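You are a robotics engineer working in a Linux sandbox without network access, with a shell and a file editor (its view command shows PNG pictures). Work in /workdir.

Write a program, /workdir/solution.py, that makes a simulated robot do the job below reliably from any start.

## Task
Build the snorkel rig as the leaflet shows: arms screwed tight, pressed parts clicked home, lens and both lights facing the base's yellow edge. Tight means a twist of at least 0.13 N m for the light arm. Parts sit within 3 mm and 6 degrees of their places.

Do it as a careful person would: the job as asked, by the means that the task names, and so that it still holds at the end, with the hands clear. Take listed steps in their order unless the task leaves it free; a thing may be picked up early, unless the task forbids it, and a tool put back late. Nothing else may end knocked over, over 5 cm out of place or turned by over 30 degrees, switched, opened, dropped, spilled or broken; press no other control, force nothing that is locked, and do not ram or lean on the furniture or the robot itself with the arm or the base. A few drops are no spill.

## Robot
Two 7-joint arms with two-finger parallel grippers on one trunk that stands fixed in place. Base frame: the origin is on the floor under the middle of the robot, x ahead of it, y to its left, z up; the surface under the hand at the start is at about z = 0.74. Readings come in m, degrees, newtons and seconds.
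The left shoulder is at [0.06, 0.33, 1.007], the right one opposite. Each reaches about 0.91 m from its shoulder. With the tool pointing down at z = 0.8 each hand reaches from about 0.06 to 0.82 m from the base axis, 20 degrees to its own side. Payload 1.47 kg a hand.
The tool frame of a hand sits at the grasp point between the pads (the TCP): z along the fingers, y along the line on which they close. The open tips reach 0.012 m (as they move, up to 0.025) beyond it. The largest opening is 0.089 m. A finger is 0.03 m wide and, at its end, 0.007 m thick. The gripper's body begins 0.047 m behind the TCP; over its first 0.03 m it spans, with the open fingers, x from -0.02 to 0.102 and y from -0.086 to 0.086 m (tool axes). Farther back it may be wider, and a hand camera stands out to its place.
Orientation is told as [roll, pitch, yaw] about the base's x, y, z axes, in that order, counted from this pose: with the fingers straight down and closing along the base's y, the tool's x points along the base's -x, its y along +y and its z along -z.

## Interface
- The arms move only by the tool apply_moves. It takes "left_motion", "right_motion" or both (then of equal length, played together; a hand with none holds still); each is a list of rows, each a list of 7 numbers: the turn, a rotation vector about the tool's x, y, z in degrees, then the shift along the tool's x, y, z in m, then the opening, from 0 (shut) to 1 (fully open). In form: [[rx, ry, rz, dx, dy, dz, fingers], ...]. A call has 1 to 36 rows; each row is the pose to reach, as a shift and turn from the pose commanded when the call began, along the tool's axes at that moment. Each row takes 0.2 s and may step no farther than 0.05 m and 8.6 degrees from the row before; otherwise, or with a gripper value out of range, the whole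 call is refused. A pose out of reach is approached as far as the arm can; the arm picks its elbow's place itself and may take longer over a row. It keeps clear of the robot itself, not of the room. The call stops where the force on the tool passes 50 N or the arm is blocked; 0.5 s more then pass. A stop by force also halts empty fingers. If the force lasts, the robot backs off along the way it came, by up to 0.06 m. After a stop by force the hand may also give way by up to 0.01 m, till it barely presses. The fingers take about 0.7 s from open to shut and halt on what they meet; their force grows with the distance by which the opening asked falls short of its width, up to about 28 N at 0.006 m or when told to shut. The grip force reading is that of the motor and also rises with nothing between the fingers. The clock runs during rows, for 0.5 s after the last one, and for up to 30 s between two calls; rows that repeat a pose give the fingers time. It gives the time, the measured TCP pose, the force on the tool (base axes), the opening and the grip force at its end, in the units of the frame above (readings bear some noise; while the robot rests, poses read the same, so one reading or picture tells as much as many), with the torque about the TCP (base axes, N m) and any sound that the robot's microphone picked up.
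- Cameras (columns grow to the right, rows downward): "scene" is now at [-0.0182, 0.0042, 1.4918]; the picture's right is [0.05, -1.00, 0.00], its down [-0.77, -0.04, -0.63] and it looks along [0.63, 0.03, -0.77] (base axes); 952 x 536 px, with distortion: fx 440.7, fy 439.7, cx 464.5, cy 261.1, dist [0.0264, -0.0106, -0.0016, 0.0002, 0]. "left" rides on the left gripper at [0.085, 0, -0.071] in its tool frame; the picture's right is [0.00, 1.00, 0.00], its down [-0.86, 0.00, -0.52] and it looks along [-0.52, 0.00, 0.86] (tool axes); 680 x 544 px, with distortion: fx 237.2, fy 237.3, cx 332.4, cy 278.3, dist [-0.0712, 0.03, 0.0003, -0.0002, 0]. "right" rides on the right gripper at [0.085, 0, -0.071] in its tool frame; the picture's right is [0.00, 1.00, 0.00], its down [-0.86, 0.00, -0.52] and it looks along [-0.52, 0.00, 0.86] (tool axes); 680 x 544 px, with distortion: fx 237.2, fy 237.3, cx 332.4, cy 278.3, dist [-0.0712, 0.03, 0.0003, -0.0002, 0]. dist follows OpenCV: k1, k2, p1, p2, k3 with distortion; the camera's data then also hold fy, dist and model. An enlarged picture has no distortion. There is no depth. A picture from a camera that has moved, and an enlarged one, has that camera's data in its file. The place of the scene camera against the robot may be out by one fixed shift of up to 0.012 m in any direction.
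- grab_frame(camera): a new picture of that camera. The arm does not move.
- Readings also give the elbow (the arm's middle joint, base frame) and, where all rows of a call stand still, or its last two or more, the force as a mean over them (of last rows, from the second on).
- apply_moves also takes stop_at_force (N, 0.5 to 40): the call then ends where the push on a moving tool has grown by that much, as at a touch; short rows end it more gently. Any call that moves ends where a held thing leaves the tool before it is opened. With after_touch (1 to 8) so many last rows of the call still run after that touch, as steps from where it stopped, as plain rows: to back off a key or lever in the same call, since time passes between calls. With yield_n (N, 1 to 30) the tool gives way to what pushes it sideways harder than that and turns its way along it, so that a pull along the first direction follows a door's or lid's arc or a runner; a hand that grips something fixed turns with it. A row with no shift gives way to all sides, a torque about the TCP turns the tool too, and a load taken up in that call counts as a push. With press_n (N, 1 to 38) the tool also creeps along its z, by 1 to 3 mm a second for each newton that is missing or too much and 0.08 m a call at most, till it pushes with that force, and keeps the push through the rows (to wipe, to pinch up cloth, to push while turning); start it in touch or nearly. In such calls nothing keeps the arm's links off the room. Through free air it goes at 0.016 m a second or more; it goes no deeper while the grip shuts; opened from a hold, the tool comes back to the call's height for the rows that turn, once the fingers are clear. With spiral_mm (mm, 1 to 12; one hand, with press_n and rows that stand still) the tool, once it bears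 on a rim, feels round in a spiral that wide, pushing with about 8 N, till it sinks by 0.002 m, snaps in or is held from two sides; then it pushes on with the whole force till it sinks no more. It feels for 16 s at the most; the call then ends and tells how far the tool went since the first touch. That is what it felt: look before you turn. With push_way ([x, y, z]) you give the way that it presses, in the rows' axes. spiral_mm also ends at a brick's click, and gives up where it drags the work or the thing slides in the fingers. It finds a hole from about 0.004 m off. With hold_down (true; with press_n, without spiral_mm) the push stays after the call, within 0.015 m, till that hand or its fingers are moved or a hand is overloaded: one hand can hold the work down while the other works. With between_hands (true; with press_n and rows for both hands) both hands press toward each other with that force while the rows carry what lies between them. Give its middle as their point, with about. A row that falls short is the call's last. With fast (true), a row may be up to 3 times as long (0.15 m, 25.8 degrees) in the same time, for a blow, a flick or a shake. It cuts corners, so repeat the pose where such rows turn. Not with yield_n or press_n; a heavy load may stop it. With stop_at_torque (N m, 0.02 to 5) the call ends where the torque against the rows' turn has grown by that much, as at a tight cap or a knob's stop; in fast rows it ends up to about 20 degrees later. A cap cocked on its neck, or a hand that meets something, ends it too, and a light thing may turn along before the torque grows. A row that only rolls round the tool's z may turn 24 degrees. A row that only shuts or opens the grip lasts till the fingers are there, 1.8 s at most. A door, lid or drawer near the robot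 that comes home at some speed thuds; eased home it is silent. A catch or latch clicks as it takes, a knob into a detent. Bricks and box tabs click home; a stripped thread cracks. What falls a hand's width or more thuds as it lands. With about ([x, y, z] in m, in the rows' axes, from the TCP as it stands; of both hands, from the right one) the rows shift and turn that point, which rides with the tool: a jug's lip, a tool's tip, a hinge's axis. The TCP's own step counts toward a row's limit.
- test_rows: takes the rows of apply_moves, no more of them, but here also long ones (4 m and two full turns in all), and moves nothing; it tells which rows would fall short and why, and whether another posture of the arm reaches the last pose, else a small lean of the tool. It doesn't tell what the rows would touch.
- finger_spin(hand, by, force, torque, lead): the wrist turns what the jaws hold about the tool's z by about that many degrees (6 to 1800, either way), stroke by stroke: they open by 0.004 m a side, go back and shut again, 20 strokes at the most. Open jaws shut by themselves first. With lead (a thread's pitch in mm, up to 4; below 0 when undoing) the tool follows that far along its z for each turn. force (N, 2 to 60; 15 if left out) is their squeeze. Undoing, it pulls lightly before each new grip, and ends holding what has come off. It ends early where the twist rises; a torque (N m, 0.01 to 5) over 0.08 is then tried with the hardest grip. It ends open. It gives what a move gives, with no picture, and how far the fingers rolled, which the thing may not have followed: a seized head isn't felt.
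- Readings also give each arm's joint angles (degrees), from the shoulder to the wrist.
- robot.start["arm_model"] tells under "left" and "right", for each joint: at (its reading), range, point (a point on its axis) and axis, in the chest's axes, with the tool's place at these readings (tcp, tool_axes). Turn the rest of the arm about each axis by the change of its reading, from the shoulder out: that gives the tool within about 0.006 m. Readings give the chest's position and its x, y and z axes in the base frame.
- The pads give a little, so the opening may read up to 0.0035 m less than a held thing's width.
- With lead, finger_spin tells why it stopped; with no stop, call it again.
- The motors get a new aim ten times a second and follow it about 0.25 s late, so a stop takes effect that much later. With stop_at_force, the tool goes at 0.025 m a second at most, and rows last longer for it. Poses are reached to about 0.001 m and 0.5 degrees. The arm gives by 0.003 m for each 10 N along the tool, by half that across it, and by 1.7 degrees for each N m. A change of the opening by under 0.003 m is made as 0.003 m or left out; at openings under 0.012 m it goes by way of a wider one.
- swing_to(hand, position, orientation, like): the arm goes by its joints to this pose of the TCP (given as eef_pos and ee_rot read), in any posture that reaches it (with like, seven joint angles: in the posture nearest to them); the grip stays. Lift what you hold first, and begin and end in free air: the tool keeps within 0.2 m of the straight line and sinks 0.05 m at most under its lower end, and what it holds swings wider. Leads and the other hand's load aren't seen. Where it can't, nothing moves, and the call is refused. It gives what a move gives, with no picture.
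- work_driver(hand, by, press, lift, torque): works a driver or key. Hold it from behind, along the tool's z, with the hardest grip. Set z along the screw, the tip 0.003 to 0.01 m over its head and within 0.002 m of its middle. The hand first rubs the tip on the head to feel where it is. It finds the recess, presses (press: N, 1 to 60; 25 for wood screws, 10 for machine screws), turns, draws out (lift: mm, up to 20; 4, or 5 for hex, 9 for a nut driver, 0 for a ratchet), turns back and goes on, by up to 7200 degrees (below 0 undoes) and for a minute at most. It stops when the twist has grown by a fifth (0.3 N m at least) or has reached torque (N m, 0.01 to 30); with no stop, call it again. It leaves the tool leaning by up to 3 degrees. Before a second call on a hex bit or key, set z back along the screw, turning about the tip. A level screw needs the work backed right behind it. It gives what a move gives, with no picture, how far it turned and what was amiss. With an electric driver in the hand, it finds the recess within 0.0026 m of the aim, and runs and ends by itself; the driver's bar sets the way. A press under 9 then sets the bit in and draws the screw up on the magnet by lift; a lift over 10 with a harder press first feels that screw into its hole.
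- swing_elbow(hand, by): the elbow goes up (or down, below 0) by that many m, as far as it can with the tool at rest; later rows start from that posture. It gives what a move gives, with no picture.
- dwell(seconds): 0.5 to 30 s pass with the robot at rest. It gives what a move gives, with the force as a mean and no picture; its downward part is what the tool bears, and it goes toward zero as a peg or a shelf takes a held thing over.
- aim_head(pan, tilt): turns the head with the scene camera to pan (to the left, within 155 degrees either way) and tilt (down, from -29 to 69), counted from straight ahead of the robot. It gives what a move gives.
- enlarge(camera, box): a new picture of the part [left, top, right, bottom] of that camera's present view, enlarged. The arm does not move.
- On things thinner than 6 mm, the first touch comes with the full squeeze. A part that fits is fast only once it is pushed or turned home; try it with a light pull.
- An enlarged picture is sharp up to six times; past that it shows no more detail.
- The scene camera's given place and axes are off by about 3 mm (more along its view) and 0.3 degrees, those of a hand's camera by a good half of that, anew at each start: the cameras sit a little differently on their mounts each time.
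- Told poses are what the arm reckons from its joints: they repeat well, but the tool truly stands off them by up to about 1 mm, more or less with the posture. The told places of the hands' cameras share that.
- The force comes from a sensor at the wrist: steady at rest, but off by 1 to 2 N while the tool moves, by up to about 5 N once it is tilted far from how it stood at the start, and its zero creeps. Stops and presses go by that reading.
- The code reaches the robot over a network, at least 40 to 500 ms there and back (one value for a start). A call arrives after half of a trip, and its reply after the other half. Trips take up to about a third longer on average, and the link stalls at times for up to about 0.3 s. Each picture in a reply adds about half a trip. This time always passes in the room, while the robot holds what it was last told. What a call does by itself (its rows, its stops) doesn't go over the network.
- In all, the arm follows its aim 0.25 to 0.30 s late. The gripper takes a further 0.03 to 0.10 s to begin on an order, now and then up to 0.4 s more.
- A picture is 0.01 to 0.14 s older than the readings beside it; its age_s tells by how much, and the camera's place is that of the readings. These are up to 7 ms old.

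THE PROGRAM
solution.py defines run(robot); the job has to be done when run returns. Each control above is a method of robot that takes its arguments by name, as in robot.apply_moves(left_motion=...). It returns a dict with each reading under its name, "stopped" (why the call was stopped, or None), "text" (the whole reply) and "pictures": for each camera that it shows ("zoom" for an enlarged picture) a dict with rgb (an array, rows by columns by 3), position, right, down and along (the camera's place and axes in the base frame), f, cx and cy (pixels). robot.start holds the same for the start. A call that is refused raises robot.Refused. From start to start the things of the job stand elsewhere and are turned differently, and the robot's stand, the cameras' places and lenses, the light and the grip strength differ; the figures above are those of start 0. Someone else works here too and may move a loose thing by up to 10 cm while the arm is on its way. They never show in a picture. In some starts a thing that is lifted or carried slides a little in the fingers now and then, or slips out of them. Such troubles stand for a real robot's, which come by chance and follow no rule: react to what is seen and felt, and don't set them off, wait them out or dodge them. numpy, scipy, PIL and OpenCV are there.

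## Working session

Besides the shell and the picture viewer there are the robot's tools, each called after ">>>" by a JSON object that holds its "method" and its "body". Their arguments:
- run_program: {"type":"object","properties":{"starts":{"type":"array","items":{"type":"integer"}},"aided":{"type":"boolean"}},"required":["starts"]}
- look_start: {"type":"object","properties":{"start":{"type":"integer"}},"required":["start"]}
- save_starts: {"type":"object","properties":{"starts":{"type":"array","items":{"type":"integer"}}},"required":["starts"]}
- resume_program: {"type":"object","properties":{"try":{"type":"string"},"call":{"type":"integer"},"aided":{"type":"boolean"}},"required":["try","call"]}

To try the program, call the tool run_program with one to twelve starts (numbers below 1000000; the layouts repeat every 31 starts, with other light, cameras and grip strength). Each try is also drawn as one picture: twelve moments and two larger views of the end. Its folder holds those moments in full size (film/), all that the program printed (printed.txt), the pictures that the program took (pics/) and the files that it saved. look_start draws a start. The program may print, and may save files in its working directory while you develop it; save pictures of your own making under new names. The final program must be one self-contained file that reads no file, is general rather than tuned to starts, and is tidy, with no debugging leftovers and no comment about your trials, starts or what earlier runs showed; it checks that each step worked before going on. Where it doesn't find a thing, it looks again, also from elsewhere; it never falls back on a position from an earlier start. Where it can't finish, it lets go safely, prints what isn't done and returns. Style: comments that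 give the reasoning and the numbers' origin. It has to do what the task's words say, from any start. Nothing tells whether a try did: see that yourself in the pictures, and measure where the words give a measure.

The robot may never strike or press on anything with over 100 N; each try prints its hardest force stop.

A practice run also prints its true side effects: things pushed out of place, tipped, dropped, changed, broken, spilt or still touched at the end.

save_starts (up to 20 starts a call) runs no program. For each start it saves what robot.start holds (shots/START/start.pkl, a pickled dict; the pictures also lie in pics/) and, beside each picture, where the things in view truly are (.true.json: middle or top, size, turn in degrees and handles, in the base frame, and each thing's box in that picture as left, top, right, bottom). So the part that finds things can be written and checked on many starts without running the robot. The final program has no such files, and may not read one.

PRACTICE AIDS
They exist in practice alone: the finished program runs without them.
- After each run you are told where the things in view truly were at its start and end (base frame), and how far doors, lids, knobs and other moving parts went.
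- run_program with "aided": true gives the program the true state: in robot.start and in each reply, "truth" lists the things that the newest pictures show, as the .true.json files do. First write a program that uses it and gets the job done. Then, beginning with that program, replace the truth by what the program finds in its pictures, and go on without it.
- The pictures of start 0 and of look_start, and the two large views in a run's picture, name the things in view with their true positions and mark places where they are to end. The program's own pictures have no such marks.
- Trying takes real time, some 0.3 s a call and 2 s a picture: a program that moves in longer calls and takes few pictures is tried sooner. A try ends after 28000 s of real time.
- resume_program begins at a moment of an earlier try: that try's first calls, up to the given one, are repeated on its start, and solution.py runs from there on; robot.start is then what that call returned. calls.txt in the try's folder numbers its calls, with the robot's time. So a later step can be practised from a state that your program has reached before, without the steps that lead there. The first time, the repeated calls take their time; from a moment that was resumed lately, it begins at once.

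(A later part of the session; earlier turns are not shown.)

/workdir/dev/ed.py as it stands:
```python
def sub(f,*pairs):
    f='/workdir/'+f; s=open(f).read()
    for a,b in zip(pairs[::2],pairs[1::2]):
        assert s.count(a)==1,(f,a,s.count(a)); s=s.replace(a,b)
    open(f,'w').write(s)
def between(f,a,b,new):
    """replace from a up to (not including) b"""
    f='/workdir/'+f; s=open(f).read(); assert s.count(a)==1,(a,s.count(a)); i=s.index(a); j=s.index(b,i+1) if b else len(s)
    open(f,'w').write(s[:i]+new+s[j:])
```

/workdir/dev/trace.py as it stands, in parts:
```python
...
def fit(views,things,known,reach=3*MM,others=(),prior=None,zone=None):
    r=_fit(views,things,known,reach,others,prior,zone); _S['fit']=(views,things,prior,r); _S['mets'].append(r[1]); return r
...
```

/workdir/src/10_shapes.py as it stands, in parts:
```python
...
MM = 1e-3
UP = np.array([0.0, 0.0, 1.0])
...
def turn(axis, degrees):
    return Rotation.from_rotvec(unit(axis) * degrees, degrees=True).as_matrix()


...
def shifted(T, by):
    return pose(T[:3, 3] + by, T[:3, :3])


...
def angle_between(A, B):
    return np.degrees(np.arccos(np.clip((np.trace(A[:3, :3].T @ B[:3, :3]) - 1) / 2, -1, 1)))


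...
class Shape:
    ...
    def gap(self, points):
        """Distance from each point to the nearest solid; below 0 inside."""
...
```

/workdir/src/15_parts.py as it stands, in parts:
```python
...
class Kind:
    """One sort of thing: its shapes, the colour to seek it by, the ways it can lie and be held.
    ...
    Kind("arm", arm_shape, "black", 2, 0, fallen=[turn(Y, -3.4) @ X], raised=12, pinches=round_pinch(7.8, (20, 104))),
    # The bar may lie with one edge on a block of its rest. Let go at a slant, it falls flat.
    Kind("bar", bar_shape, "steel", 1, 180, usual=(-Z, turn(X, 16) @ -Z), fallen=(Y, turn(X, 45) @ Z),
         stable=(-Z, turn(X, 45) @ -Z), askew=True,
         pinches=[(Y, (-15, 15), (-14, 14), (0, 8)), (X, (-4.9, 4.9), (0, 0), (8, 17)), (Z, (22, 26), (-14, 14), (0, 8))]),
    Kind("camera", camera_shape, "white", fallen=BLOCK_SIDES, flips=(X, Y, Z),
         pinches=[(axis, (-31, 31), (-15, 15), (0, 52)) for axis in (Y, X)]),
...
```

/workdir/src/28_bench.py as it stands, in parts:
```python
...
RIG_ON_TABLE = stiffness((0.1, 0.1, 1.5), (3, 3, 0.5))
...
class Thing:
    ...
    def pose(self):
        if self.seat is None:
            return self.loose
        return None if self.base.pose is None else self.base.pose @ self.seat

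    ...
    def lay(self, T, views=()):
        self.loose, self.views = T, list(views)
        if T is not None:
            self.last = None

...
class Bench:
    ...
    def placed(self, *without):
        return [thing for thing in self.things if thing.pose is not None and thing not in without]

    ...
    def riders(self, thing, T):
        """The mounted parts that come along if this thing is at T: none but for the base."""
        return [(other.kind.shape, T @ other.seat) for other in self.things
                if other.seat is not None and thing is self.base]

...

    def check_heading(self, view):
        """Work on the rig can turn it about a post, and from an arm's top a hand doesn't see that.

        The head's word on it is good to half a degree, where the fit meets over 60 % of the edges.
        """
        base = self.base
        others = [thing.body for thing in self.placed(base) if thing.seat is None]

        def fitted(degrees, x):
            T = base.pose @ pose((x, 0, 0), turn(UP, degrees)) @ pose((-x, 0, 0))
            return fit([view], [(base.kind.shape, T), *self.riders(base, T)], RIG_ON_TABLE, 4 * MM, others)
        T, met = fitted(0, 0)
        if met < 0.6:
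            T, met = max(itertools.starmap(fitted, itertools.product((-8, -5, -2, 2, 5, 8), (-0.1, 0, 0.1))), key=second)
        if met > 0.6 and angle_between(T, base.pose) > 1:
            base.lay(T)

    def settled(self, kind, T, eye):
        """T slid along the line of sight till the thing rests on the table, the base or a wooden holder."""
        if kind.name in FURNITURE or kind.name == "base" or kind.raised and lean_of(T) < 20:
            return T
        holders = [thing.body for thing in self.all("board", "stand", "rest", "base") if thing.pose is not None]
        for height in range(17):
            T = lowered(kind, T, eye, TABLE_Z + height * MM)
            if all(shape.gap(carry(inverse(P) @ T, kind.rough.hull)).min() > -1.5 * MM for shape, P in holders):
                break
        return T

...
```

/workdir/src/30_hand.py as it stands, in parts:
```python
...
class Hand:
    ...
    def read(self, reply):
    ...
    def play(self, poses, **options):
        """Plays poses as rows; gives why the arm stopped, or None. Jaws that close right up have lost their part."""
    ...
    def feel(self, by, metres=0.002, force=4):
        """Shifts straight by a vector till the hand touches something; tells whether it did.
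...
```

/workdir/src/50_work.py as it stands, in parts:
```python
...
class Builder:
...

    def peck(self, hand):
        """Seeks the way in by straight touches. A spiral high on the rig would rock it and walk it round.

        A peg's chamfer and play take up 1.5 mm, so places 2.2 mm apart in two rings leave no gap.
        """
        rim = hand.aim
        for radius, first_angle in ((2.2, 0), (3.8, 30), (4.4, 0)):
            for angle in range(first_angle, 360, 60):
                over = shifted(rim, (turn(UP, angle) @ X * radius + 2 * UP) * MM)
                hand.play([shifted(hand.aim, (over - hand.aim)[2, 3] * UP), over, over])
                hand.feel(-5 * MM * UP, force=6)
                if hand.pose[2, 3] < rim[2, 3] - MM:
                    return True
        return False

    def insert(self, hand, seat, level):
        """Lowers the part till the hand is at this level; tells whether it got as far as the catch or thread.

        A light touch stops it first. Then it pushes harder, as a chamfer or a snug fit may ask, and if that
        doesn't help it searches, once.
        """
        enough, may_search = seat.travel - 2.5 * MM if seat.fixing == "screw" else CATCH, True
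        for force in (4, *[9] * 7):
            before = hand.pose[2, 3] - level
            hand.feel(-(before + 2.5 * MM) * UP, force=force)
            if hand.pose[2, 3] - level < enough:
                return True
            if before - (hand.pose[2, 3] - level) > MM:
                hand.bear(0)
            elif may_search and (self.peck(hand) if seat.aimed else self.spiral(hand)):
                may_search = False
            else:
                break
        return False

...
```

```bash
cd /workdir && cat > /tmp/e.py <<'EOF'
exec(open('/workdir/dev/ed.py').read())
between('src/15_parts.py', '    # The bar may lie with one edge on a block of its rest.', '    Kind("camera", camera_shape', '''    # The bar may lie with one edge on a block of its rest.
    Kind("bar", bar_shape, "steel", 1, 180, usual=(-Z, turn(X, 16) @ -Z), stable=[-Z], askew=True,
         pinches=[(Y, (-15, 15), (-14, 14), (0, 8)), (X, (-4.9, 4.9), (0, 0), (8, 17))]),
''')
between('src/50_work.py', '    def peck(self, hand):', '    def insert(self, hand', '''    def peck(self, hand, seat, level):
        """Seeks the way in by straight pushes. A spiral high on the rig would rock it and walk it round.

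        A peg's chamfer and play take up 1.1 mm, so places 1.9 mm apart leave no gap.
        """
        middle = shifted(hand.aim, (level + seat.travel + 2.5 * MM - hand.aim[2, 3]) * UP)
        for radius, first_angle in ((1.9, 0), (3.3, 30), (3.8, 0)):
            for angle in range(first_angle, 360, 60):
                over = shifted(middle, turn(UP, angle) @ X * radius * MM)
                hand.play([shifted(hand.aim, (over - hand.aim)[2, 3] * UP), over, over])
                hand.feel(-(seat.travel + 2.5 * MM) * UP, force=9)
                if hand.pose[2, 3] - level < seat.travel / 2:
                    return True
        return False

''')
sub('src/50_work.py', 'self.peck(hand) if', 'self.peck(hand, seat, level) if')
between('src/28_bench.py', '    def check_heading(self, view):', '    def settled(self', '''    def check_heading(self, view):
        """Work on the rig can turn it about a post, and from an arm's top a hand doesn't see that.

        The head's word on it is good to half a degree. A right fit meets over 55 % of the edges, a wrong one fewer.
        """
        base = self.base
        others = [thing.body for thing in self.placed(base) if thing.seat is None]

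        def fitted(degrees, x):
            T = base.pose @ pose((x, 0, 0), turn(UP, degrees)) @ pose((-x, 0, 0))
            return fit([view], [(base.kind.shape, T), *self.riders(base, T)], RIG_ON_TABLE, 4 * MM, others)
        best = fitted(0, 0)
        if best[1] < 0.55:
            turned = max(itertools.starmap(fitted, itertools.product((-8, -5, -2, 2, 5, 8), (-0.1, 0, 0.1))), key=second)
            best = turned if turned[1] > best[1] + 0.08 else best
        if best[1] > 0.45 and angle_between(best[0], base.pose) > 1:
            base.lay(best[0])

''')
EOF
python3 /tmp/e.py && cat dev/ed.py && dev/mk && grep -h HEADING runs/028_*/log.txt | cut -c1-100 | head -40
```

```text
def sub(f,*pairs):
    f='/workdir/'+f; s=open(f).read()
    for a,b in zip(pairs[::2],pairs[1::2]):
        assert s.count(a)==1,(f,a,s.count(a)); s=s.replace(a,b)
    open(f,'w').write(s)
def between(f,a,b,new):
    """replace from a up to (not including) b"""
    f='/workdir/'+f; s=open(f).read(); assert s.count(a)==1,(a,s.count(a)); i=s.index(a); j=s.index(b,i+1) if b else len(s)
    open(f,'w').write(s[:i]+new+s[j:])
[127s c50] HEADING d[0. 0. 0.]r[0. 0. 0.] [0.56 0.59] err[-0.1 -0.9  0.3]y0t0/0
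[174s c74] HEADING d[0. 0. 0.]r[0. 0. 0.] [0.56 0.59] err[-0.4 -0.5 -0.5]y0t0/0
[228s c101] HEADING d[ 0. -0. -0.]r[0. 0. 0.] [0.56 0.59] err[-0.  -0.8  0.6]y0t0/0
[1163s c489] HEADING d[0. 0. 0.]r[0. 0. 0.] [0.43 0.62] err[ 2.  -5.1  0.4]y0t0/0
[1247s c533] HEADING d[0. 0. 0.]r[0. 0. 0.] [0.34 0.37] err[ 2.  -5.1  0.4]y0t0/0
[207s c106] HEADING d[ 0.  0. -0.]r[0. 0. 0.] [0.55 0.57] err[-0.3 -0.5 -0.1]y-0t0/0
[258s c136] HEADING d[-0.  0.  0.]r[0. 0. 0.] [0.6  0.62] err[-0.4  0.  -0.1]y-0t0/0
[828s c350] HEADING d[-0.  0.  0.]r[0. 0. 0.] [0.59 0.61] err[ 0.2 -0.5  0.5]y0t0/0
[944s c402] HEADING d[-0.  0.  0.]r[0. 0. 0.] [0.58 0.58] err[-0.8 -0.7 -0.6]y0t0/0
[1024s c446] HEADING d[-0.  0.  0.]r[0. 0. 0.] [0.58 0.58] err[-0.5 -1.4  0.6]y0t0/0
[1082s c475] HEADING d[ 0. -0.  0.]r[0. 0. 0.] [0.58 0.58] err[-0.4 -0.1  0.7]y1t0/0
[1138s c507] HEADING d[ 0. -0.  0.]r[0. 0. 0.] [0.59 0.59] err[-0.3 -0.4 -1.2]y-0t0/0
[1225s c555] HEADING d[-0.  0. -0.]r[0. 0. 0.] [0.59 0.6 ] err[-0.2 -1.5 -0.1]y0t0/0
[279s c159] HEADING d[-0.  0.  0.]r[0. 0. 0.] [0.57 0.65] err[0.9 1.6 0.5]y-0t0/0
```

```bash
cd /workdir && rm -rf /tmp/src_029 && cp -r src /tmp/src_029 && nproc && free -g | head -2
```

```text
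2
               total        used        free      shared  buff/cache   available
Mem:               3           0           3           0           0           3
```

>>> {"method": "run_program", "body": {"starts": [68,69,70,71,72,73,74,75,76,77,78,79], "aided": true}}

```text
start 68: the program ran to its end; ended at 992 s after 507 calls; force stops 0; side effects: none; picture: runs/029_start68/film.png
truly, at the start (base frame, m): rig base middle [0.428, 0.099, 0.797], turned 169.0 degrees; white dive camera middle [0.656, -0.214, 0.766], turned 155.0 degrees; anti-fog cartridge middle [0.551, -0.436, 0.766], turned -57.0 degrees; dive filter middle [0.595, -0.343, 0.78], turned -91.0 degrees; bridge bar middle [0.648, 0.055, 0.762], turned -97.0 degrees; blue grip middle [0.811, 0.399, 0.782], turned -115.0 degrees; orange float middle [0.73, 0.419, 0.761], turned 123.0 degrees; orange float middle [0.736, 0.236, 0.761], turned -108.0 degrees; blue grip middle [0.853, 0.32, 0.782], turned -65.0 degrees; orange float middle [0.67, -0.335, 0.761], turned 144.0 degrees; orange float middle [0.393, -0.105, 0.761], turned -129.0 degrees; dive housing middle [0.467, -0.526, 0.761], turned -138.0 degrees; housing lid middle [0.543, -0.119, 0.753], turned -169.0 degrees; bubble level middle [0.404, -0.386, 0.748], turned -164.0 degrees; light arm middle [0.625, 0.396, 0.809], turned -78.0 degrees; dive light middle [0.517, 0.195, 0.755], turned -91.0 degrees
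truly, at the end (base frame, m): rig base middle [0.428, 0.101, 0.797], turned 169.0 degrees; white dive camera middle [0.436, 0.099, 0.781], turned 169.0 degrees; anti-fog cartridge middle [0.396, 0.107, 0.781], turned -11.0 degrees; dive filter middle [0.441, 0.124, 0.788], turned 169.0 degrees; bridge bar middle [0.428, 0.1, 0.844], turned -11.0 degrees; blue grip middle [0.33, 0.119, 0.793], turned -156.0 degrees; orange float middle [0.527, 0.081, 0.923], turned 81.0 degrees; orange float middle [0.331, 0.12, 0.881], turned -135.0 degrees; blue grip middle [0.526, 0.08, 0.793], turned -92.0 degrees; orange float middle [0.33, 0.119, 0.923], turned -152.0 degrees; orange float middle [0.526, 0.08, 0.881], turned -95.0 degrees; dive housing middle [0.429, 0.107, 0.772], turned 169.0 degrees; housing lid middle [0.428, 0.1, 0.8], turned 169.0 degrees; bubble level middle [0.428, 0.1, 0.853], turned -100.0 degrees; light arm middle [0.33, 0.12, 0.901], turned -133.0 degrees; dive light middle [0.526, 0.081, 0.97], turned 168.0 degrees
The snorkel rig is built.

start 69: the program ran to its end; ended at 2581 s after 1337 calls; force stops 0; side effects: none; picture: runs/029_start69/film.png
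truly, at the start (base frame, m): rig base middle [0.616, 0.159, 0.797], turned -102.0 degrees; white dive camera middle [0.548, -0.5, 0.766], turned 149.0 degrees; anti-fog cartridge middle [0.65, -0.317, 0.766], turned -75.0 degrees; dive filter middle [0.576, -0.305, 0.78], turned -98.0 degrees; bridge bar middle [0.726, 0.045, 0.762], turned -88.0 degrees; blue grip middle [0.481, 0.143, 0.782], turned -124.0 degrees; orange float middle [0.785, 0.501, 0.761], turned -103.0 degrees; orange float middle [0.937, 0.334, 0.761], turned 31.0 degrees; blue grip middle [0.461, 0.199, 0.782], turned 11.0 degrees; orange float middle [0.813, -0.334, 0.761], turned -105.0 degrees; orange float middle [0.455, -0.254, 0.761], turned -140.0 degrees; dive housing middle [0.443, -0.103, 0.761], turned 145.0 degrees; housing lid middle [0.456, 0.018, 0.753], turned -125.0 degrees; bubble level middle [0.736, -0.433, 0.748], turned -62.0 degrees; light arm middle [0.746, 0.421, 0.809], turned -90.0 degrees; dive light middle [0.59, 0.497, 0.757], turned 14.0 degrees
truly, at the end (base frame, m): rig base middle [0.614, 0.159, 0.797], turned -103.0 degrees; white dive camera middle [0.617, 0.166, 0.781], turned -102.0 degrees; anti-fog cartridge middle [0.608, 0.127, 0.781], turned 78.0 degrees; dive filter middle [0.591, 0.172, 0.788], turned -103.0 degrees; bridge bar middle [0.615, 0.159, 0.844], turned -103.0 degrees; blue grip middle [0.593, 0.061, 0.793], turned -122.0 degrees; orange float middle [0.637, 0.255, 0.881], turned -130.0 degrees; orange float middle [0.937, 0.334, 0.761], turned 31.0 degrees; blue grip middle [0.637, 0.256, 0.793], turned 28.0 degrees; orange float middle [0.637, 0.255, 0.923], turned -27.0 degrees; orange float middle [0.593, 0.062, 0.881],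 turned -106.0 degrees; dive housing middle [0.609, 0.16, 0.772], turned -103.0 degrees; housing lid middle [0.615, 0.158, 0.8], turned -103.0 degrees; bubble level middle [0.736, -0.433, 0.748], turned -62.0 degrees; light arm middle [0.593, 0.061, 0.901], turned 172.0 degrees; dive light middle [0.59, 0.497, 0.757], turned 14.0 degrees
Stopped: the float is nowhere to be seen. Not mounted: float, level, light, light

start 70: the program ran to its end; ended at 1143 s after 492 calls; force stops 0; side effects: none; picture: runs/029_start70/film.png
truly, at the start (base frame, m): rig base middle [0.433, 0.017, 0.797], turned -169.0 degrees; white dive camera middle [0.773, -0.242, 0.766], turned -33.0 degrees; anti-fog cartridge middle [0.567, -0.396, 0.766], turned -68.0 degrees; dive filter middle [0.565, -0.322, 0.78], turned -115.0 degrees; bridge bar middle [0.649, 0.027, 0.748], turned -97.0 degrees; blue grip middle [0.44, 0.187, 0.782], turned -44.0 degrees; orange float middle [0.52, 0.228, 0.761], turned -77.0 degrees; orange float middle [0.739, 0.317, 0.761], turned 88.0 degrees; blue grip middle [0.756, 0.462, 0.782], turned -175.0 degrees; orange float middle [0.724, -0.377, 0.761], turned 155.0 degrees; orange float middle [0.653, -0.157, 0.761], turned -169.0 degrees; dive housing middle [0.431, -0.382, 0.761], turned 126.0 degrees; housing lid middle [0.521, -0.099, 0.753], turned -160.0 degrees; bubble level middle [0.7, -0.47, 0.748], turned -103.0 degrees; light arm middle [0.577, 0.39, 0.809], turned -114.0 degrees; dive light middle [0.499, 0.397, 0.767], turned -119.0 degrees
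truly, at the end (base frame, m): rig base middle [0.433, 0.019, 0.797], turned -170.0 degrees; white dive camera middle [0.441, 0.02, 0.781], turned -170.0 degrees; anti-fog cartridge middle [0.401, 0.013, 0.781], turned 10.0 degrees; dive filter middle [0.437, 0.046, 0.788], turned -170.0 degrees; bridge bar middle [0.433, 0.019, 0.844], turned -170.0 degrees; blue grip middle [0.532, 0.035, 0.793], turned -64.0 degrees; orange float middle [0.532, 0.035, 0.881], turned -97.0 degrees; orange float middle [0.532, 0.036, 0.923], turned 53.0 degrees; blue grip middle [0.335, 0.002, 0.793], turned 119.0 degrees; orange float middle [0.335, 0.001, 0.923], turned -150.0 degrees; orange float middle [0.334, 0.001, 0.881], turned -130.0 degrees; dive housing middle [0.432, 0.025, 0.772], turned -170.0 degrees; housing lid middle [0.433, 0.018, 0.8], turned -170.0 degrees; bubble level middle [0.433, 0.019, 0.853], turned -48.0 degrees; light arm middle [0.335, 0.001, 0.901], turned -178.0 degrees; dive light middle [0.335, 0.001, 0.97], turned -170.0 degrees
The snorkel rig is built.

start 71: the program ran to its end; ended at 1271 s after 637 calls; force stops 0; side effects: none; picture: runs/029_start71/film.png
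truly, at the start (base frame, m): rig base middle [0.52, -0.24, 0.797], turned 172.0 degrees; white dive camera middle [0.699, -0.377, 0.766], turned -68.0 degrees; anti-fog cartridge middle [0.544, -0.481, 0.766], turned -64.0 degrees; dive filter middle [0.608, -0.421, 0.78], turned -79.0 degrees; bridge bar middle [0.681, -0.08, 0.752], turned -166.0 degrees; blue grip middle [0.389, 0.123, 0.782], turned 6.0 degrees; orange float middle [0.807, 0.265, 0.761], turned 0.0 degrees; orange float middle [0.706, 0.162, 0.761], turned -6.0 degrees; blue grip middle [0.646, 0.102, 0.782], turned -67.0 degrees; orange float middle [0.888, -0.468, 0.761], turned -171.0 degrees; orange float middle [0.655, -0.562, 0.761], turned -162.0 degrees; dive housing middle [0.479, -0.393, 0.761], turned -78.0 degrees; housing lid middle [0.494, -0.055, 0.753], turned -128.0 degrees; bubble level middle [0.476, -0.586, 0.748], turned 131.0 degrees; light arm middle [0.724, 0.343, 0.809], turned -94.0 degrees; dive light middle [0.62, 0.408, 0.76], turned 165.0 degrees
truly, at the end (base frame, m): rig base middle [0.521, -0.241, 0.797], turned 172.0 degrees; white dive camera middle [0.528, -0.242, 0.781], turned 172.0 degrees; anti-fog cartridge middle [0.488, -0.237, 0.781], turned -8.0 degrees; dive filter middle [0.532, -0.217, 0.788], turned -8.0 degrees; bridge bar middle [0.521, -0.242, 0.844], turned -8.0 degrees; blue grip middle [0.421, -0.227, 0.793], turned -33.0 degrees; orange float middle [0.421, -0.228, 0.923], turned 11.0 degrees; orange float middle [0.422, -0.228, 0.881], turned -44.0 degrees; blue grip middle [0.619, -0.256, 0.793], turned -91.0 degrees; orange float middle [0.619, -0.255, 0.923], turned -149.0 degrees; orange float middle [0.619, -0.255, 0.881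], turned -140.0 degrees; dive housing middle [0.522, -0.235, 0.772], turned 172.0 degrees; housing lid middle [0.521, -0.242, 0.8], turned 172.0 degrees; bubble level middle [0.521, -0.242, 0.853], turned -177.0 degrees; light arm middle [0.422, -0.228, 0.901], turned -162.0 degrees; dive light middle [0.422, -0.228, 0.97], turned 172.0 degrees
The snorkel rig is built.

start 72: the program ran to its end; ended at 1050 s after 493 calls; force stops 0; side effects: none; picture: runs/029_start72/film.png
truly, at the start (base frame, m): rig base middle [0.466, -0.015, 0.797], turned 58.0 degrees; white dive camera middle [0.531, -0.551, 0.766], turned 124.0 degrees; anti-fog cartridge middle [0.381, -0.405, 0.766], turned -55.0 degrees; dive filter middle [0.674, -0.309, 0.78], turned -86.0 degrees; bridge bar middle [0.686, 0.0, 0.759], turned 77.0 degrees; blue grip middle [0.581, 0.439, 0.782], turned 174.0 degrees; orange float middle [0.677, 0.164, 0.761], turned 55.0 degrees; orange float middle [0.836, 0.202, 0.761], turned -55.0 degrees; blue grip middle [0.662, 0.241, 0.782], turned -71.0 degrees; orange float middle [0.682, -0.449, 0.761], turned 103.0 degrees; orange float middle [0.294, -0.223, 0.761], turned -54.0 degrees; dive housing middle [0.694, -0.186, 0.761], turned 125.0 degrees; housing lid middle [0.477, -0.216, 0.753], turned 58.0 degrees; bubble level middle [0.753, -0.364, 0.748], turned 112.0 degrees; light arm middle [0.546, 0.309, 0.809], turned -108.0 degrees; dive light middle [0.335, 0.241, 0.755], turned -140.0 degrees
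truly, at the end (base frame, m): rig base middle [0.465, -0.018, 0.797], turned 57.0 degrees; white dive camera middle [0.46, -0.024, 0.781], turned 57.0 degrees; anti-fog cartridge middle [0.482, 0.01, 0.781], turned 57.0 degrees; dive filter middle [0.482, -0.038, 0.788], turned 57.0 degrees; bridge bar middle [0.464, -0.017, 0.844], turned 57.0 degrees; blue grip middle [0.519, 0.066, 0.793], turned 131.0 degrees; orange float middle [0.519, 0.066, 0.881], turned 37.0 degrees; orange float middle [0.52, 0.066, 0.923], turned -65.0 degrees; blue grip middle [0.409, -0.101, 0.793], turned -105.0 degrees; orange float middle [0.409, -0.101, 0.923], turned 145.0 degrees; orange float middle [0.408, -0.101, 0.881], turned -57.0 degrees; dive housing middle [0.469, -0.021, 0.772], turned 57.0 degrees; housing lid middle [0.464, -0.017, 0.8], turned 56.0 degrees; bubble level middle [0.464, -0.017, 0.853], turned 130.0 degrees; light arm middle [0.519, 0.066, 0.901], turned 15.0 degrees; dive light middle [0.409, -0.101, 0.97], turned 56.0 degrees
The snorkel rig is built.

start 73: the program ran to its end; ended at 1529 s after 712 calls; force stops 0; side effects: none; picture: runs/029_start73/film.png
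truly, at the start (base frame, m): rig base middle [0.568, -0.046, 0.797], turned -95.0 degrees; white dive camera middle [0.31, -0.354, 0.766], turned -139.0 degrees; anti-fog cartridge middle [0.556, -0.47, 0.766], turned -56.0 degrees; dive filter middle [0.633, -0.433, 0.78], turned -93.0 degrees; bridge bar middle [0.696, 0.012, 0.759], turned -72.0 degrees; blue grip middle [0.47, 0.005, 0.782], turned 127.0 degrees; orange float middle [0.352, 0.015, 0.761], turned -67.0 degrees; orange float middle [0.755, 0.206, 0.761], turned 16.0 degrees; blue grip middle [0.386, 0.186, 0.782], turned 124.0 degrees; orange float middle [0.576, -0.289, 0.761], turned 29.0 degrees; orange float middle [0.738, -0.382, 0.761], turned 6.0 degrees; dive housing middle [0.426, -0.291, 0.761], turned -148.0 degrees; housing lid middle [0.407, -0.058, 0.753], turned -3.0 degrees; bubble level middle [0.607, -0.522, 0.748], turned 29.0 degrees; light arm middle [0.65, 0.301, 0.809], turned -93.0 degrees; dive light middle [0.413, 0.102, 0.755], turned -40.0 degrees
truly, at the end (base frame, m): rig base middle [0.454, -0.349, 0.797], turned -140.0 degrees; anti-fog cartridge middle [0.43, -0.372, 0.781], turned 40.0 degrees; dive filter middle [0.444, -0.325, 0.788], turned -140.0 degrees; bridge bar middle [0.454, -0.35, 0.844], turned 40.0 degrees; blue grip middle [0.531, -0.285, 0.793], turned 90.0 degrees; orange float middle [0.531, -0.285, 0.923], turned -120.0 degrees; orange float middle [0.379, -0.415, 0.923], turned -32.0 degrees; blue grip middle [0.379, -0.415, 0.793], turned 30.0 degrees; orange float middle [0.531, -0.284, 0.881], turned 132.0 degrees; orange float middle [0.379, -0.415, 0.881], turned -11.0 degrees; dive housing middle [0.451, -0.345, 0.772], turned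 -140.0 degrees; housing lid middle [0.455, -0.35, 0.8], turned 40.0 degrees; bubble level middle [0.454, -0.35, 0.853], turned 84.0 degrees; light arm middle [0.379, -0.415, 0.901], turned 125.0 degrees; dive light middle [0.531, -0.285, 0.97], turned -138.0 degrees; light arm middle [0.531, -0.285, 0.901], turned -172.0 degrees
The snorkel rig is built.

start 74: the program ran to its end; ended at 1854 s after 779 calls; force stops 0; side effects: none; picture: runs/029_start74/film.png
truly, at the start (base frame, m): rig base middle [0.491, 0.065, 0.797], turned 9.0 degrees; white dive camera middle [0.728, -0.317, 0.766], turned -131.0 degrees; anti-fog cartridge middle [0.465, -0.357, 0.766], turned -35.0 degrees; dive filter middle [0.549, -0.269, 0.78], turned -106.0 degrees; bridge bar middle [0.694, 0.111, 0.762], turned -91.0 degrees; blue grip middle [0.633, 0.546, 0.782], turned 164.0 degrees; orange float middle [0.447, 0.211, 0.761], turned 12.0 degrees; orange float middle [0.712, 0.418, 0.761], turned -105.0 degrees; blue grip middle [0.558, 0.22, 0.782], turned -31.0 degrees; orange float middle [0.577, -0.399, 0.761], turned -93.0 degrees; orange float middle [0.675, -0.135, 0.761], turned -11.0 degrees; dive housing middle [0.445, -0.134, 0.761], turned 38.0 degrees; housing lid middle [0.586, -0.057, 0.753], turned 17.0 degrees; bubble level middle [0.616, -0.333, 0.748], turned 32.0 degrees; light arm middle [0.546, 0.372, 0.809], turned -103.0 degrees; dive light middle [0.615, 0.315, 0.755], turned -179.0 degrees
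truly, at the end (base frame, m): rig base middle [0.491, 0.065, 0.797], turned 10.0 degrees; white dive camera middle [0.483, 0.065, 0.781], turned 10.0 degrees; anti-fog cartridge middle [0.523, 0.073, 0.781], turned 10.0 degrees; dive filter middle [0.487, 0.039, 0.788], turned -170.0 degrees; bridge bar middle [0.49, 0.067, 0.844], turned 10.0 degrees; blue grip middle [0.589, 0.084, 0.793], turned 128.0 degrees; orange float middle [0.391, 0.05, 0.881], turned -8.0 degrees; orange float middle [0.59, 0.083, 0.923], turned -140.0 degrees; blue grip middle [0.392, 0.05, 0.793], turned -51.0 degrees; orange float middle [0.392, 0.049, 0.923], turned -23.0 degrees; orange float middle [0.59, 0.084, 0.881], turned 14.0 degrees; dive housing middle [0.491, 0.06, 0.772], turned 10.0 degrees; housing lid middle [0.49, 0.066, 0.8], turned 10.0 degrees; bubble level middle [0.49, 0.067, 0.853], turned 79.0 degrees; light arm middle [0.589, 0.083, 0.901], turned 29.0 degrees; dive light middle [0.392, 0.049, 0.97], turned 9.0 degrees
The snorkel rig is built.

start 75: the program ran to its end; ended at 1407 s after 546 calls; force stops 0; side effects: none; picture: runs/029_start75/film.png
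truly, at the start (base frame, m): rig base middle [0.63, -0.092, 0.797], turned -80.0 degrees; white dive camera middle [0.714, -0.44, 0.766], turned -152.0 degrees; anti-fog cartridge middle [0.452, -0.356, 0.766], turned -77.0 degrees; dive filter middle [0.633, -0.35, 0.78], turned -84.0 degrees; bridge bar middle [0.784, -0.045, 0.748], turned 91.0 degrees; blue grip middle [0.512, 0.036, 0.782], turned -11.0 degrees; orange float middle [0.452, 0.393, 0.761], turned -57.0 degrees; orange float middle [0.835, 0.362, 0.761], turned -73.0 degrees; blue grip middle [0.566, 0.123, 0.782], turned -126.0 degrees; orange float middle [0.745, -0.25, 0.761], turned -148.0 degrees; orange float middle [0.461, -0.073, 0.761], turned 169.0 degrees; dive housing middle [0.537, -0.317, 0.761], turned -151.0 degrees; housing lid middle [0.777, -0.358, 0.753], turned -16.0 degrees; bubble level middle [0.505, -0.497, 0.748], turned -28.0 degrees; light arm middle [0.702, 0.296, 0.809], turned -88.0 degrees; dive light middle [0.465, 0.263, 0.755], turned 170.0 degrees
truly, at the end (base frame, m): rig base middle [0.63, -0.091, 0.797], turned -80.0 degrees; white dive camera middle [0.63, -0.083, 0.781], turned -80.0 degrees; anti-fog cartridge middle [0.637, -0.124, 0.781], turned 100.0 degrees; dive filter middle [0.604, -0.088, 0.788], turned 100.0 degrees; bridge bar middle [0.632, -0.092, 0.844], turned -80.0 degrees; blue grip middle [0.615, 0.007, 0.793], turned -16.0 degrees; orange float middle [0.615, 0.007, 0.923], turned -108.0 degrees; orange float middle [0.648, -0.19, 0.923], turned -109.0 degrees; blue grip middle [0.648, -0.19, 0.793], turned -161.0 degrees; orange float middle [0.648, -0.189, 0.881], turned -168.0 degrees; orange float middle [0.615, 0.007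, 0.881], turned 179.0 degrees; dive housing middle [0.625, -0.092, 0.772], turned -80.0 degrees; housing lid middle [0.631, -0.091, 0.8], turned 100.0 degrees; bubble level middle [0.632, -0.092, 0.853], turned 12.0 degrees; light arm middle [0.648, -0.19, 0.901], turned -168.0 degrees; dive light middle [0.614, 0.007, 0.97], turned -82.0 degrees
The snorkel rig is built.

start 76: the program ran to its end; ended at 1736 s after 703 calls; force stops 0; side effects: none; picture: runs/029_start76/film.png
truly, at the start (base frame, m): rig base middle [0.584, -0.136, 0.797], turned -7.0 degrees; white dive camera middle [0.497, -0.412, 0.766], turned 107.0 degrees; anti-fog cartridge middle [0.397, -0.286, 0.766], turned -71.0 degrees; dive filter middle [0.485, -0.266, 0.78], turned -56.0 degrees; bridge bar middle [0.61, 0.135, 0.762], turned -86.0 degrees; blue grip middle [0.455, 0.262, 0.782], turned -98.0 degrees; orange float middle [0.689, 0.236, 0.761], turned -173.0 degrees; orange float middle [0.852, 0.325, 0.761], turned 76.0 degrees; blue grip middle [0.607, 0.323, 0.782], turned 86.0 degrees; orange float middle [0.57, -0.367, 0.761], turned -177.0 degrees; orange float middle [0.374, -0.188, 0.761], turned 16.0 degrees; dive housing middle [0.409, -0.002, 0.761], turned -173.0 degrees; housing lid middle [0.679, -0.301, 0.753], turned 42.0 degrees; bubble level middle [0.674, -0.382, 0.748], turned -150.0 degrees; light arm middle [0.667, 0.474, 0.809], turned -101.0 degrees; dive light middle [0.425, 0.373, 0.755], turned 103.0 degrees
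truly, at the end (base frame, m): rig base middle [0.579, -0.143, 0.797], turned -8.0 degrees; white dive camera middle [0.572, -0.141, 0.781], turned -8.0 degrees; anti-fog cartridge middle [0.612, -0.147, 0.781], turned -8.0 degrees; dive filter middle [0.568, -0.167, 0.788], turned -8.0 degrees; bridge bar middle [0.579, -0.142, 0.844], turned -8.0 degrees; blue grip middle [0.48, -0.129, 0.793], turned 153.0 degrees; orange float middle [0.48, -0.129, 0.923], turned 149.0 degrees; orange float middle [0.679, -0.155, 0.923], turned 68.0 degrees; blue grip middle [0.678, -0.156, 0.793], turned 44.0 degrees; orange float middle [0.679, -0.155, 0.881], turned -160.0 degrees; orange float middle [0.48, -0.129, 0.881], turned 38.0 degrees; dive housing middle [0.578, -0.149, 0.772], turned -8.0 degrees; housing lid middle [0.579, -0.142, 0.8], turned -8.0 degrees; bubble level middle [0.579, -0.142, 0.853], turned -127.0 degrees; light arm middle [0.678, -0.155, 0.901], turned 164.0 degrees; dive light middle [0.678, -0.155, 0.97], turned -8.0 degrees
The snorkel rig is built.

start 77: the program ran to its end; ended at 2222 s after 944 calls; force stops 0; side effects: none; picture: runs/029_start77/film.png
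truly, at the start (base frame, m): rig base middle [0.574, -0.098, 0.797], turned -92.0 degrees; white dive camera middle [0.652, -0.307, 0.766], turned 83.0 degrees; anti-fog cartridge middle [0.414, -0.42, 0.766], turned -93.0 degrees; dive filter middle [0.635, -0.494, 0.78], turned -72.0 degrees; bridge bar middle [0.739, -0.052, 0.762], turned -86.0 degrees; blue grip middle [0.574, 0.087, 0.782], turned 77.0 degrees; orange float middle [0.475, 0.049, 0.761], turned -149.0 degrees; orange float middle [0.755, 0.128, 0.761], turned 48.0 degrees; blue grip middle [0.419, -0.047, 0.782], turned -92.0 degrees; orange float middle [0.879, -0.433, 0.761], turned -38.0 degrees; orange float middle [0.616, -0.41, 0.761], turned -8.0 degrees; dive housing middle [0.749, -0.524, 0.761], turned 10.0 degrees; housing lid middle [0.52, -0.31, 0.753], turned -119.0 degrees; bubble level middle [0.515, -0.612, 0.748], turned -38.0 degrees; light arm middle [0.723, 0.294, 0.809], turned -91.0 degrees; dive light middle [0.538, 0.246, 0.761], turned 174.0 degrees
truly, at the end (base frame, m): rig base middle [0.565, -0.094, 0.797], turned -98.0 degrees; white dive camera middle [0.567, -0.087, 0.781], turned -97.0 degrees; anti-fog cartridge middle [0.561, -0.128, 0.781], turned 82.0 degrees; dive filter middle [0.541, -0.083, 0.788], turned 82.0 degrees; bridge bar middle [0.566, -0.095, 0.844], turned -98.0 degrees; blue grip middle [0.58, 0.005, 0.793], turned 69.0 degrees; orange float middle [0.579, 0.004, 0.881], turned -162.0 degrees; orange float middle [0.58, 0.004, 0.923], turned 27.0 degrees; blue grip middle [0.553, -0.194, 0.793], turned -135.0 degrees; orange float middle [0.553, -0.194, 0.923], turned -42.0 degrees; orange float middle [0.553, -0.194, 0.881],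 turned 14.0 degrees; dive housing middle [0.56, -0.094, 0.772], turned -98.0 degrees; housing lid middle [0.566, -0.095, 0.8], turned -98.0 degrees; bubble level middle [0.566, -0.095, 0.853], turned 13.0 degrees; light arm middle [0.553, -0.194, 0.901], turned -26.0 degrees; dive light middle [0.538, 0.246, 0.761], turned 174.0 degrees
Stopped: the hand met something over the light. Not mounted: light

start 78: the program ran to its end; ended at 1316 s after 557 calls; force stops 0; side effects: none; picture: runs/029_start78/film.png
truly, at the start (base frame, m): rig base middle [0.494, 0.044, 0.797], turned 128.0 degrees; white dive camera middle [0.732, -0.414, 0.766], turned -178.0 degrees; anti-fog cartridge middle [0.469, -0.343, 0.766], turned -93.0 degrees; dive filter middle [0.573, -0.347, 0.78], turned -86.0 degrees; bridge bar middle [0.768, 0.038, 0.762], turned -81.0 degrees; blue grip middle [0.645, -0.082, 0.782], turned 83.0 degrees; orange float middle [0.559, -0.151, 0.761], turned -171.0 degrees; orange float middle [0.765, 0.21, 0.761], turned 32.0 degrees; blue grip middle [0.48, -0.148, 0.782], turned 178.0 degrees; orange float middle [0.661, -0.249, 0.761], turned -17.0 degrees; orange float middle [0.745, -0.287, 0.761], turned 167.0 degrees; dive housing middle [0.7, -0.556, 0.761], turned -179.0 degrees; housing lid middle [0.511, -0.233, 0.753], turned -13.0 degrees; bubble level middle [0.709, -0.164, 0.748], turned -70.0 degrees; light arm middle [0.654, 0.372, 0.809], turned -70.0 degrees; dive light middle [0.605, 0.37, 0.767], turned -156.0 degrees
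truly, at the end (base frame, m): rig base middle [0.494, 0.043, 0.797], turned 129.0 degrees; white dive camera middle [0.498, 0.037, 0.781], turned 129.0 degrees; anti-fog cartridge middle [0.472, 0.069, 0.781], turned -51.0 degrees; dive filter middle [0.518, 0.053, 0.788], turned 129.0 degrees; bridge bar middle [0.493, 0.043, 0.844], turned -51.0 degrees; blue grip middle [0.556, -0.035, 0.793], turned 78.0 degrees; orange float middle [0.556, -0.034, 0.881], turned -162.0 degrees; orange float middle [0.43, 0.12, 0.881], turned 11.0 degrees; blue grip middle [0.429, 0.12, 0.793], turned -158.0 degrees; orange float middle [0.556, -0.035, 0.923], turned 23.0 degrees; orange float middle [0.43, 0.121, 0.923], turned -139.0 degrees; dive housing middle [0.498, 0.047, 0.772], turned 129.0 degrees; housing lid middle [0.493, 0.043, 0.8], turned 129.0 degrees; bubble level middle [0.493, 0.043, 0.853], turned -45.0 degrees; light arm middle [0.43, 0.12, 0.901], turned -110.0 degrees; dive light middle [0.556, -0.035, 0.97], turned 128.0 degrees
The snorkel rig is built.

start 79: the program ran to its end; ended at 1231 s after 569 calls; force stops 0; side effects: none; picture: runs/029_start79/film.png
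truly, at the start (base frame, m): rig base middle [0.485, -0.008, 0.797], turned -93.0 degrees; white dive camera middle [0.662, -0.435, 0.766], turned -71.0 degrees; anti-fog cartridge middle [0.478, -0.335, 0.766], turned -62.0 degrees; dive filter middle [0.756, -0.344, 0.78], turned -73.0 degrees; bridge bar middle [0.751, 0.038, 0.762], turned -85.0 degrees; blue grip middle [0.765, 0.415, 0.782], turned 111.0 degrees; orange float middle [0.496, 0.182, 0.761], turned 18.0 degrees; orange float middle [0.725, 0.199, 0.761], turned -81.0 degrees; blue grip middle [0.502, 0.471, 0.782], turned 176.0 degrees; orange float middle [0.609, -0.074, 0.761], turned -115.0 degrees; orange float middle [0.726, -0.216, 0.761], turned 101.0 degrees; dive housing middle [0.864, -0.316, 0.761], turned 141.0 degrees; housing lid middle [0.612, -0.21, 0.753], turned -127.0 degrees; bubble level middle [0.528, -0.372, 0.748], turned 17.0 degrees; light arm middle [0.694, 0.378, 0.809], turned -90.0 degrees; dive light middle [0.632, 0.215, 0.755], turned 121.0 degrees
truly, at the end (base frame, m): rig base middle [0.485, -0.008, 0.797], turned -94.0 degrees; white dive camera middle [0.487, 0.0, 0.781], turned -94.0 degrees; anti-fog cartridge middle [0.484, -0.04, 0.781], turned 86.0 degrees; dive filter middle [0.461, 0.002, 0.788], turned -94.0 degrees; bridge bar middle [0.486, -0.007, 0.844], turned -94.0 degrees; blue grip middle [0.479, -0.108, 0.793], turned 58.0 degrees; orange float middle [0.493, 0.093, 0.881], turned 14.0 degrees; orange float middle [0.493, 0.092, 0.923], turned -94.0 degrees; blue grip middle [0.492, 0.092, 0.793], turned 128.0 degrees; orange float middle [0.479, -0.107, 0.881], turned -119.0 degrees; orange float middle [0.48, -0.107, 0.923],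 turned 112.0 degrees; dive housing middle [0.48, -0.007, 0.772], turned -94.0 degrees; housing lid middle [0.486, -0.008, 0.8], turned -94.0 degrees; bubble level middle [0.486, -0.007, 0.853], turned 59.0 degrees; light arm middle [0.48, -0.108, 0.901], turned -153.0 degrees; dive light middle [0.493, 0.092, 0.97], turned -93.0 degrees
Stopped: no grasp takes the light home. Not mounted: light
```

```bash
cd /workdir; cat dev/nd; W=170 dev/nd 029_start73 | head -70
```

```text
#!/bin/bash
# compact notable lines
W=${W:-150} /workdir/dev/nt "$@" | grep -v "SPIRAL\|NOGO.*slipped\|== " | sed 's/TROUBLE the \(.*\) slipped out of the hand/slip \1/; s/ at \[\([-0-9 ]*\)\]y.* [0-9]*\/[0-9]*$/ \1/'
## 029_start73
21c14 SEEK far 19s housing:0.64 #1
86c37 SLID hold housing w38.0 d[-1.1 0 6.7]r[0.1 -3.2 0.2] [0.63 0.9 ] err[-1.1 0 -0.1]y-0t3/3 #5
313c167 slip filter
319c174 SEEK far 0s filter:0.83 [639.4 -434.8 746 ]y93.1l0.1 err[3.4 -1.8 0 ]y6t7/0 #38
400c206 STUCK
437c219 STUCK
439c220 TROUBLE the filter doesn't go in
612c309 slip grip
620c319 SEEK far 2s base:0.66 [457.2 -351.8 740 ]y-141.6l0.2 moved327 err[-0.4 0.8 0 ]y-1t0/0 #71
620c319 SEEK far 0s float:0.85 [581.6 -374.6 740 ]y0.0l0.0 moved86 err[-0.4 0.4 0 ]t0/0 grip:0.00 #72
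620c319 HUNT grip
630c323 SEEK near 0s grip:0.00 #73
634c326 SEEK near 0s grip:0.00 #74
637c329 SEEK near 0s grip:0.87 [362.1 -413.7 754.2]y-179.9l18.2 err[-4.8 0.5 1.4]t0/18 #75
1186c540 LOW inspect float r [303.4 62.8 740.2]y45.0l0.1 d[-47.9 45.1 0.2]r[0.1 -0.1 0 ] 0.55 n1 err[0.4 0.7 0.2]t0/0 #124
1281c583 STUCK
1362c629 HEADING d[-0.7 0.6 0 ]r[0 0 1.6] [0.59 0.59] err[-0.6 0.2 1.7]y2t0/0
1529c712 END cpu259
```

```bash
cd /workdir && W=190 dev/lg 029_start73 | awk -Fc '$1>=545 && $1<=680' | cut -c1-190
```

```text
550c280 go l [558 24 941]y145l[0 0] 2s 
550c283 hold grip w27.0 d[-0.2 0 0 ]r[-0.1 -0.3 0 ] [0.84 0.84] err[0.2 -1.2 0.2]t0/0 #62
550c283 rig d[0.4 0.2 0.6]r[0 0 0.3] met0.64/7 err[-0.9 -1.1 0.5]y0t0/0 #63
550c283 mouth base d[0.6 -0.1 -0.1]r[0 0 0] met0.65 #64
563c285 apply l d[-0.1 -0.2 35.2] F[-0.2, 0.5, -0.3] Tz0.0 w29.3 
568c286 apply l d[0.3 0 1.9] F[-0.3, -0.1, -0.1] Tz0.0 w29.3 FORCE 
571c289 verify grip seated d[-0.5 -0.5 -1.3]r[-0.4 -0.1 0 ] [0.95 0.95 0.79] err[-1.1 0 -0.5]t0/1 #65
571c289 ===== grip [100 0 11] cpu112
575c291 route grip 0.1s r0(0.2)d42w30 r0(0.2)d42w30
583c294 go r [384 188 867]y-120l[0 0] 8s 
583c295 inspect grip r [386.7 186.7 741.1]y60.0l0.4 d[2 -1.6 1.1]r[0.4 0.1 0 ] 0.95 n1 err[0.6 0.4 1.4]t0/0 #66
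590c299 inspect grip r d[-1.2 -0.7 -1.2]r[-0.3 0.3 0 ] 0.83 n2 err[-0.6 -0.4 0.2]t0/0 #67
599c304 go r [576 -178 942]y-155l[0 0] 4s 
599c307 hold grip w27.4 d[0.2 0.1 0.5]r[-0.1 0 0 ] [0.85 0.85] err[1.6 0.5 1.2]t1/0 #68
599c307 rig d[0 1.8 0.4]r[0.1 -0.1 -0.4] met0.65/7 err[-0.2 0.6 0.9]y-0t0/0 #69
599c307 mouth base d[0.8 -0.1 -0.1]r[0 0 0] met0.74 #70
612c309 apply r d[0.8 -0.6 41.9] F[0.5, -0.6, 3.7] Tz0.06 w9.9 FORCE 
612c309 TROUBLE the grip slipped out of the hand
612c309 ===== grip [100 0 11] cpu116
616c312 swing r [462.5 -346.2 1039.8] F[-0.2, -7.2, -0.1] Tz0.01 w0.0 stopped (right hand): the held thing left the tool
620c314 swing r [-109 -32 122 109 32 57 -26] [-152 44 139 120 -28 96 33] 5s 
620c319 SEEK far 2s base:0.66 [457.2 -351.8 740 ]y-141.6l0.2 moved327 err[-0.4 0.8 0 ]y-1t0/0 #71
620c319 SEEK far 0s float:0.85 [581.6 -374.6 740 ]y0.0l0.0 moved86 err[-0.4 0.4 0 ]t0/0 grip:0.00 #72
620c319 HUNT grip
630c322 go r [523 -139 870]y170l[0 0] 10s 
630c323 SEEK near 0s grip:0.00 #73
634c325 go r [341 -426 870]y-165l[0 0] 4s 
634c326 SEEK near 0s grip:0.00 #74
637c328 go r [480 -422 870]y168l[0 0] 3s 
637c329 SEEK near 0s grip:0.87 [362.1 -413.7 754.2]y-179.9l18.2 err[-4.8 0.5 1.4]t0/18 #75
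637c329 STUDY grip
642c331 go r [363 -453 888]y75l[0 0] 5s 
642c332 inspect grip r [381.1 -416.2 750.8]y-179.7l0.5 d[5.5 -1.5 -1.3]r[-1.4 -18.5 0.4] 0.87 n2 err[0.8 -1 0.1]t0/1 #76
642c332 route grip 0.1s r1(0.2)d42w30 r0(0.2)d42w30
648c335 go r [380 -416 878]y165l[0 0] 6s 
648c336 inspect grip r [380.9 -416.1 750.8]y-14.7l0.3 d[-0.1 0 0 ]r[0.1 0.1 0 ] 0.9 n3 err[0.6 -0.9 0.1]t0/0 #77
652c339 inspect grip r d[0 0.1 0 ]r[0 0 0] 0.95 n3 err[0.6 -0.9 0.1]t0/0 #78
657c342 apply r d[-0.1 0.5 0.5] F[-0.5, -0.3, 0.7] Tz0.0 w30.0 FORCE 
660c345 verify grip seated d[-0.1 2.4 -0.9]r[0.6 0.4 -0.1] [0.94 0.94 0.76] err[0.3 -0.4 -0.7]t0/1 #79
660c345 ===== bar [0 0 95.5] cpu123
662c347 route bar 0.1s r16(2.3)d12w28 r20(2.0)d12w28
669c350 go r [610 -34 856]y-152l[0 0] 6s 
669c351 inspect bar r [694.5 12.5 748.6]y-72.1l4.8 d[-3.6 0.2 -1.4]r[-0.5 1.8 -0.5] 0.88 n1 err[-1.4 1.2 -1.9]y-0t5/5 #80
669c351 ROUTE bar 7.1s l15(2.0)d6w28 l10(2.4)d6w28 r0(2.2)d6w28 r0(1.5)d6w28
```

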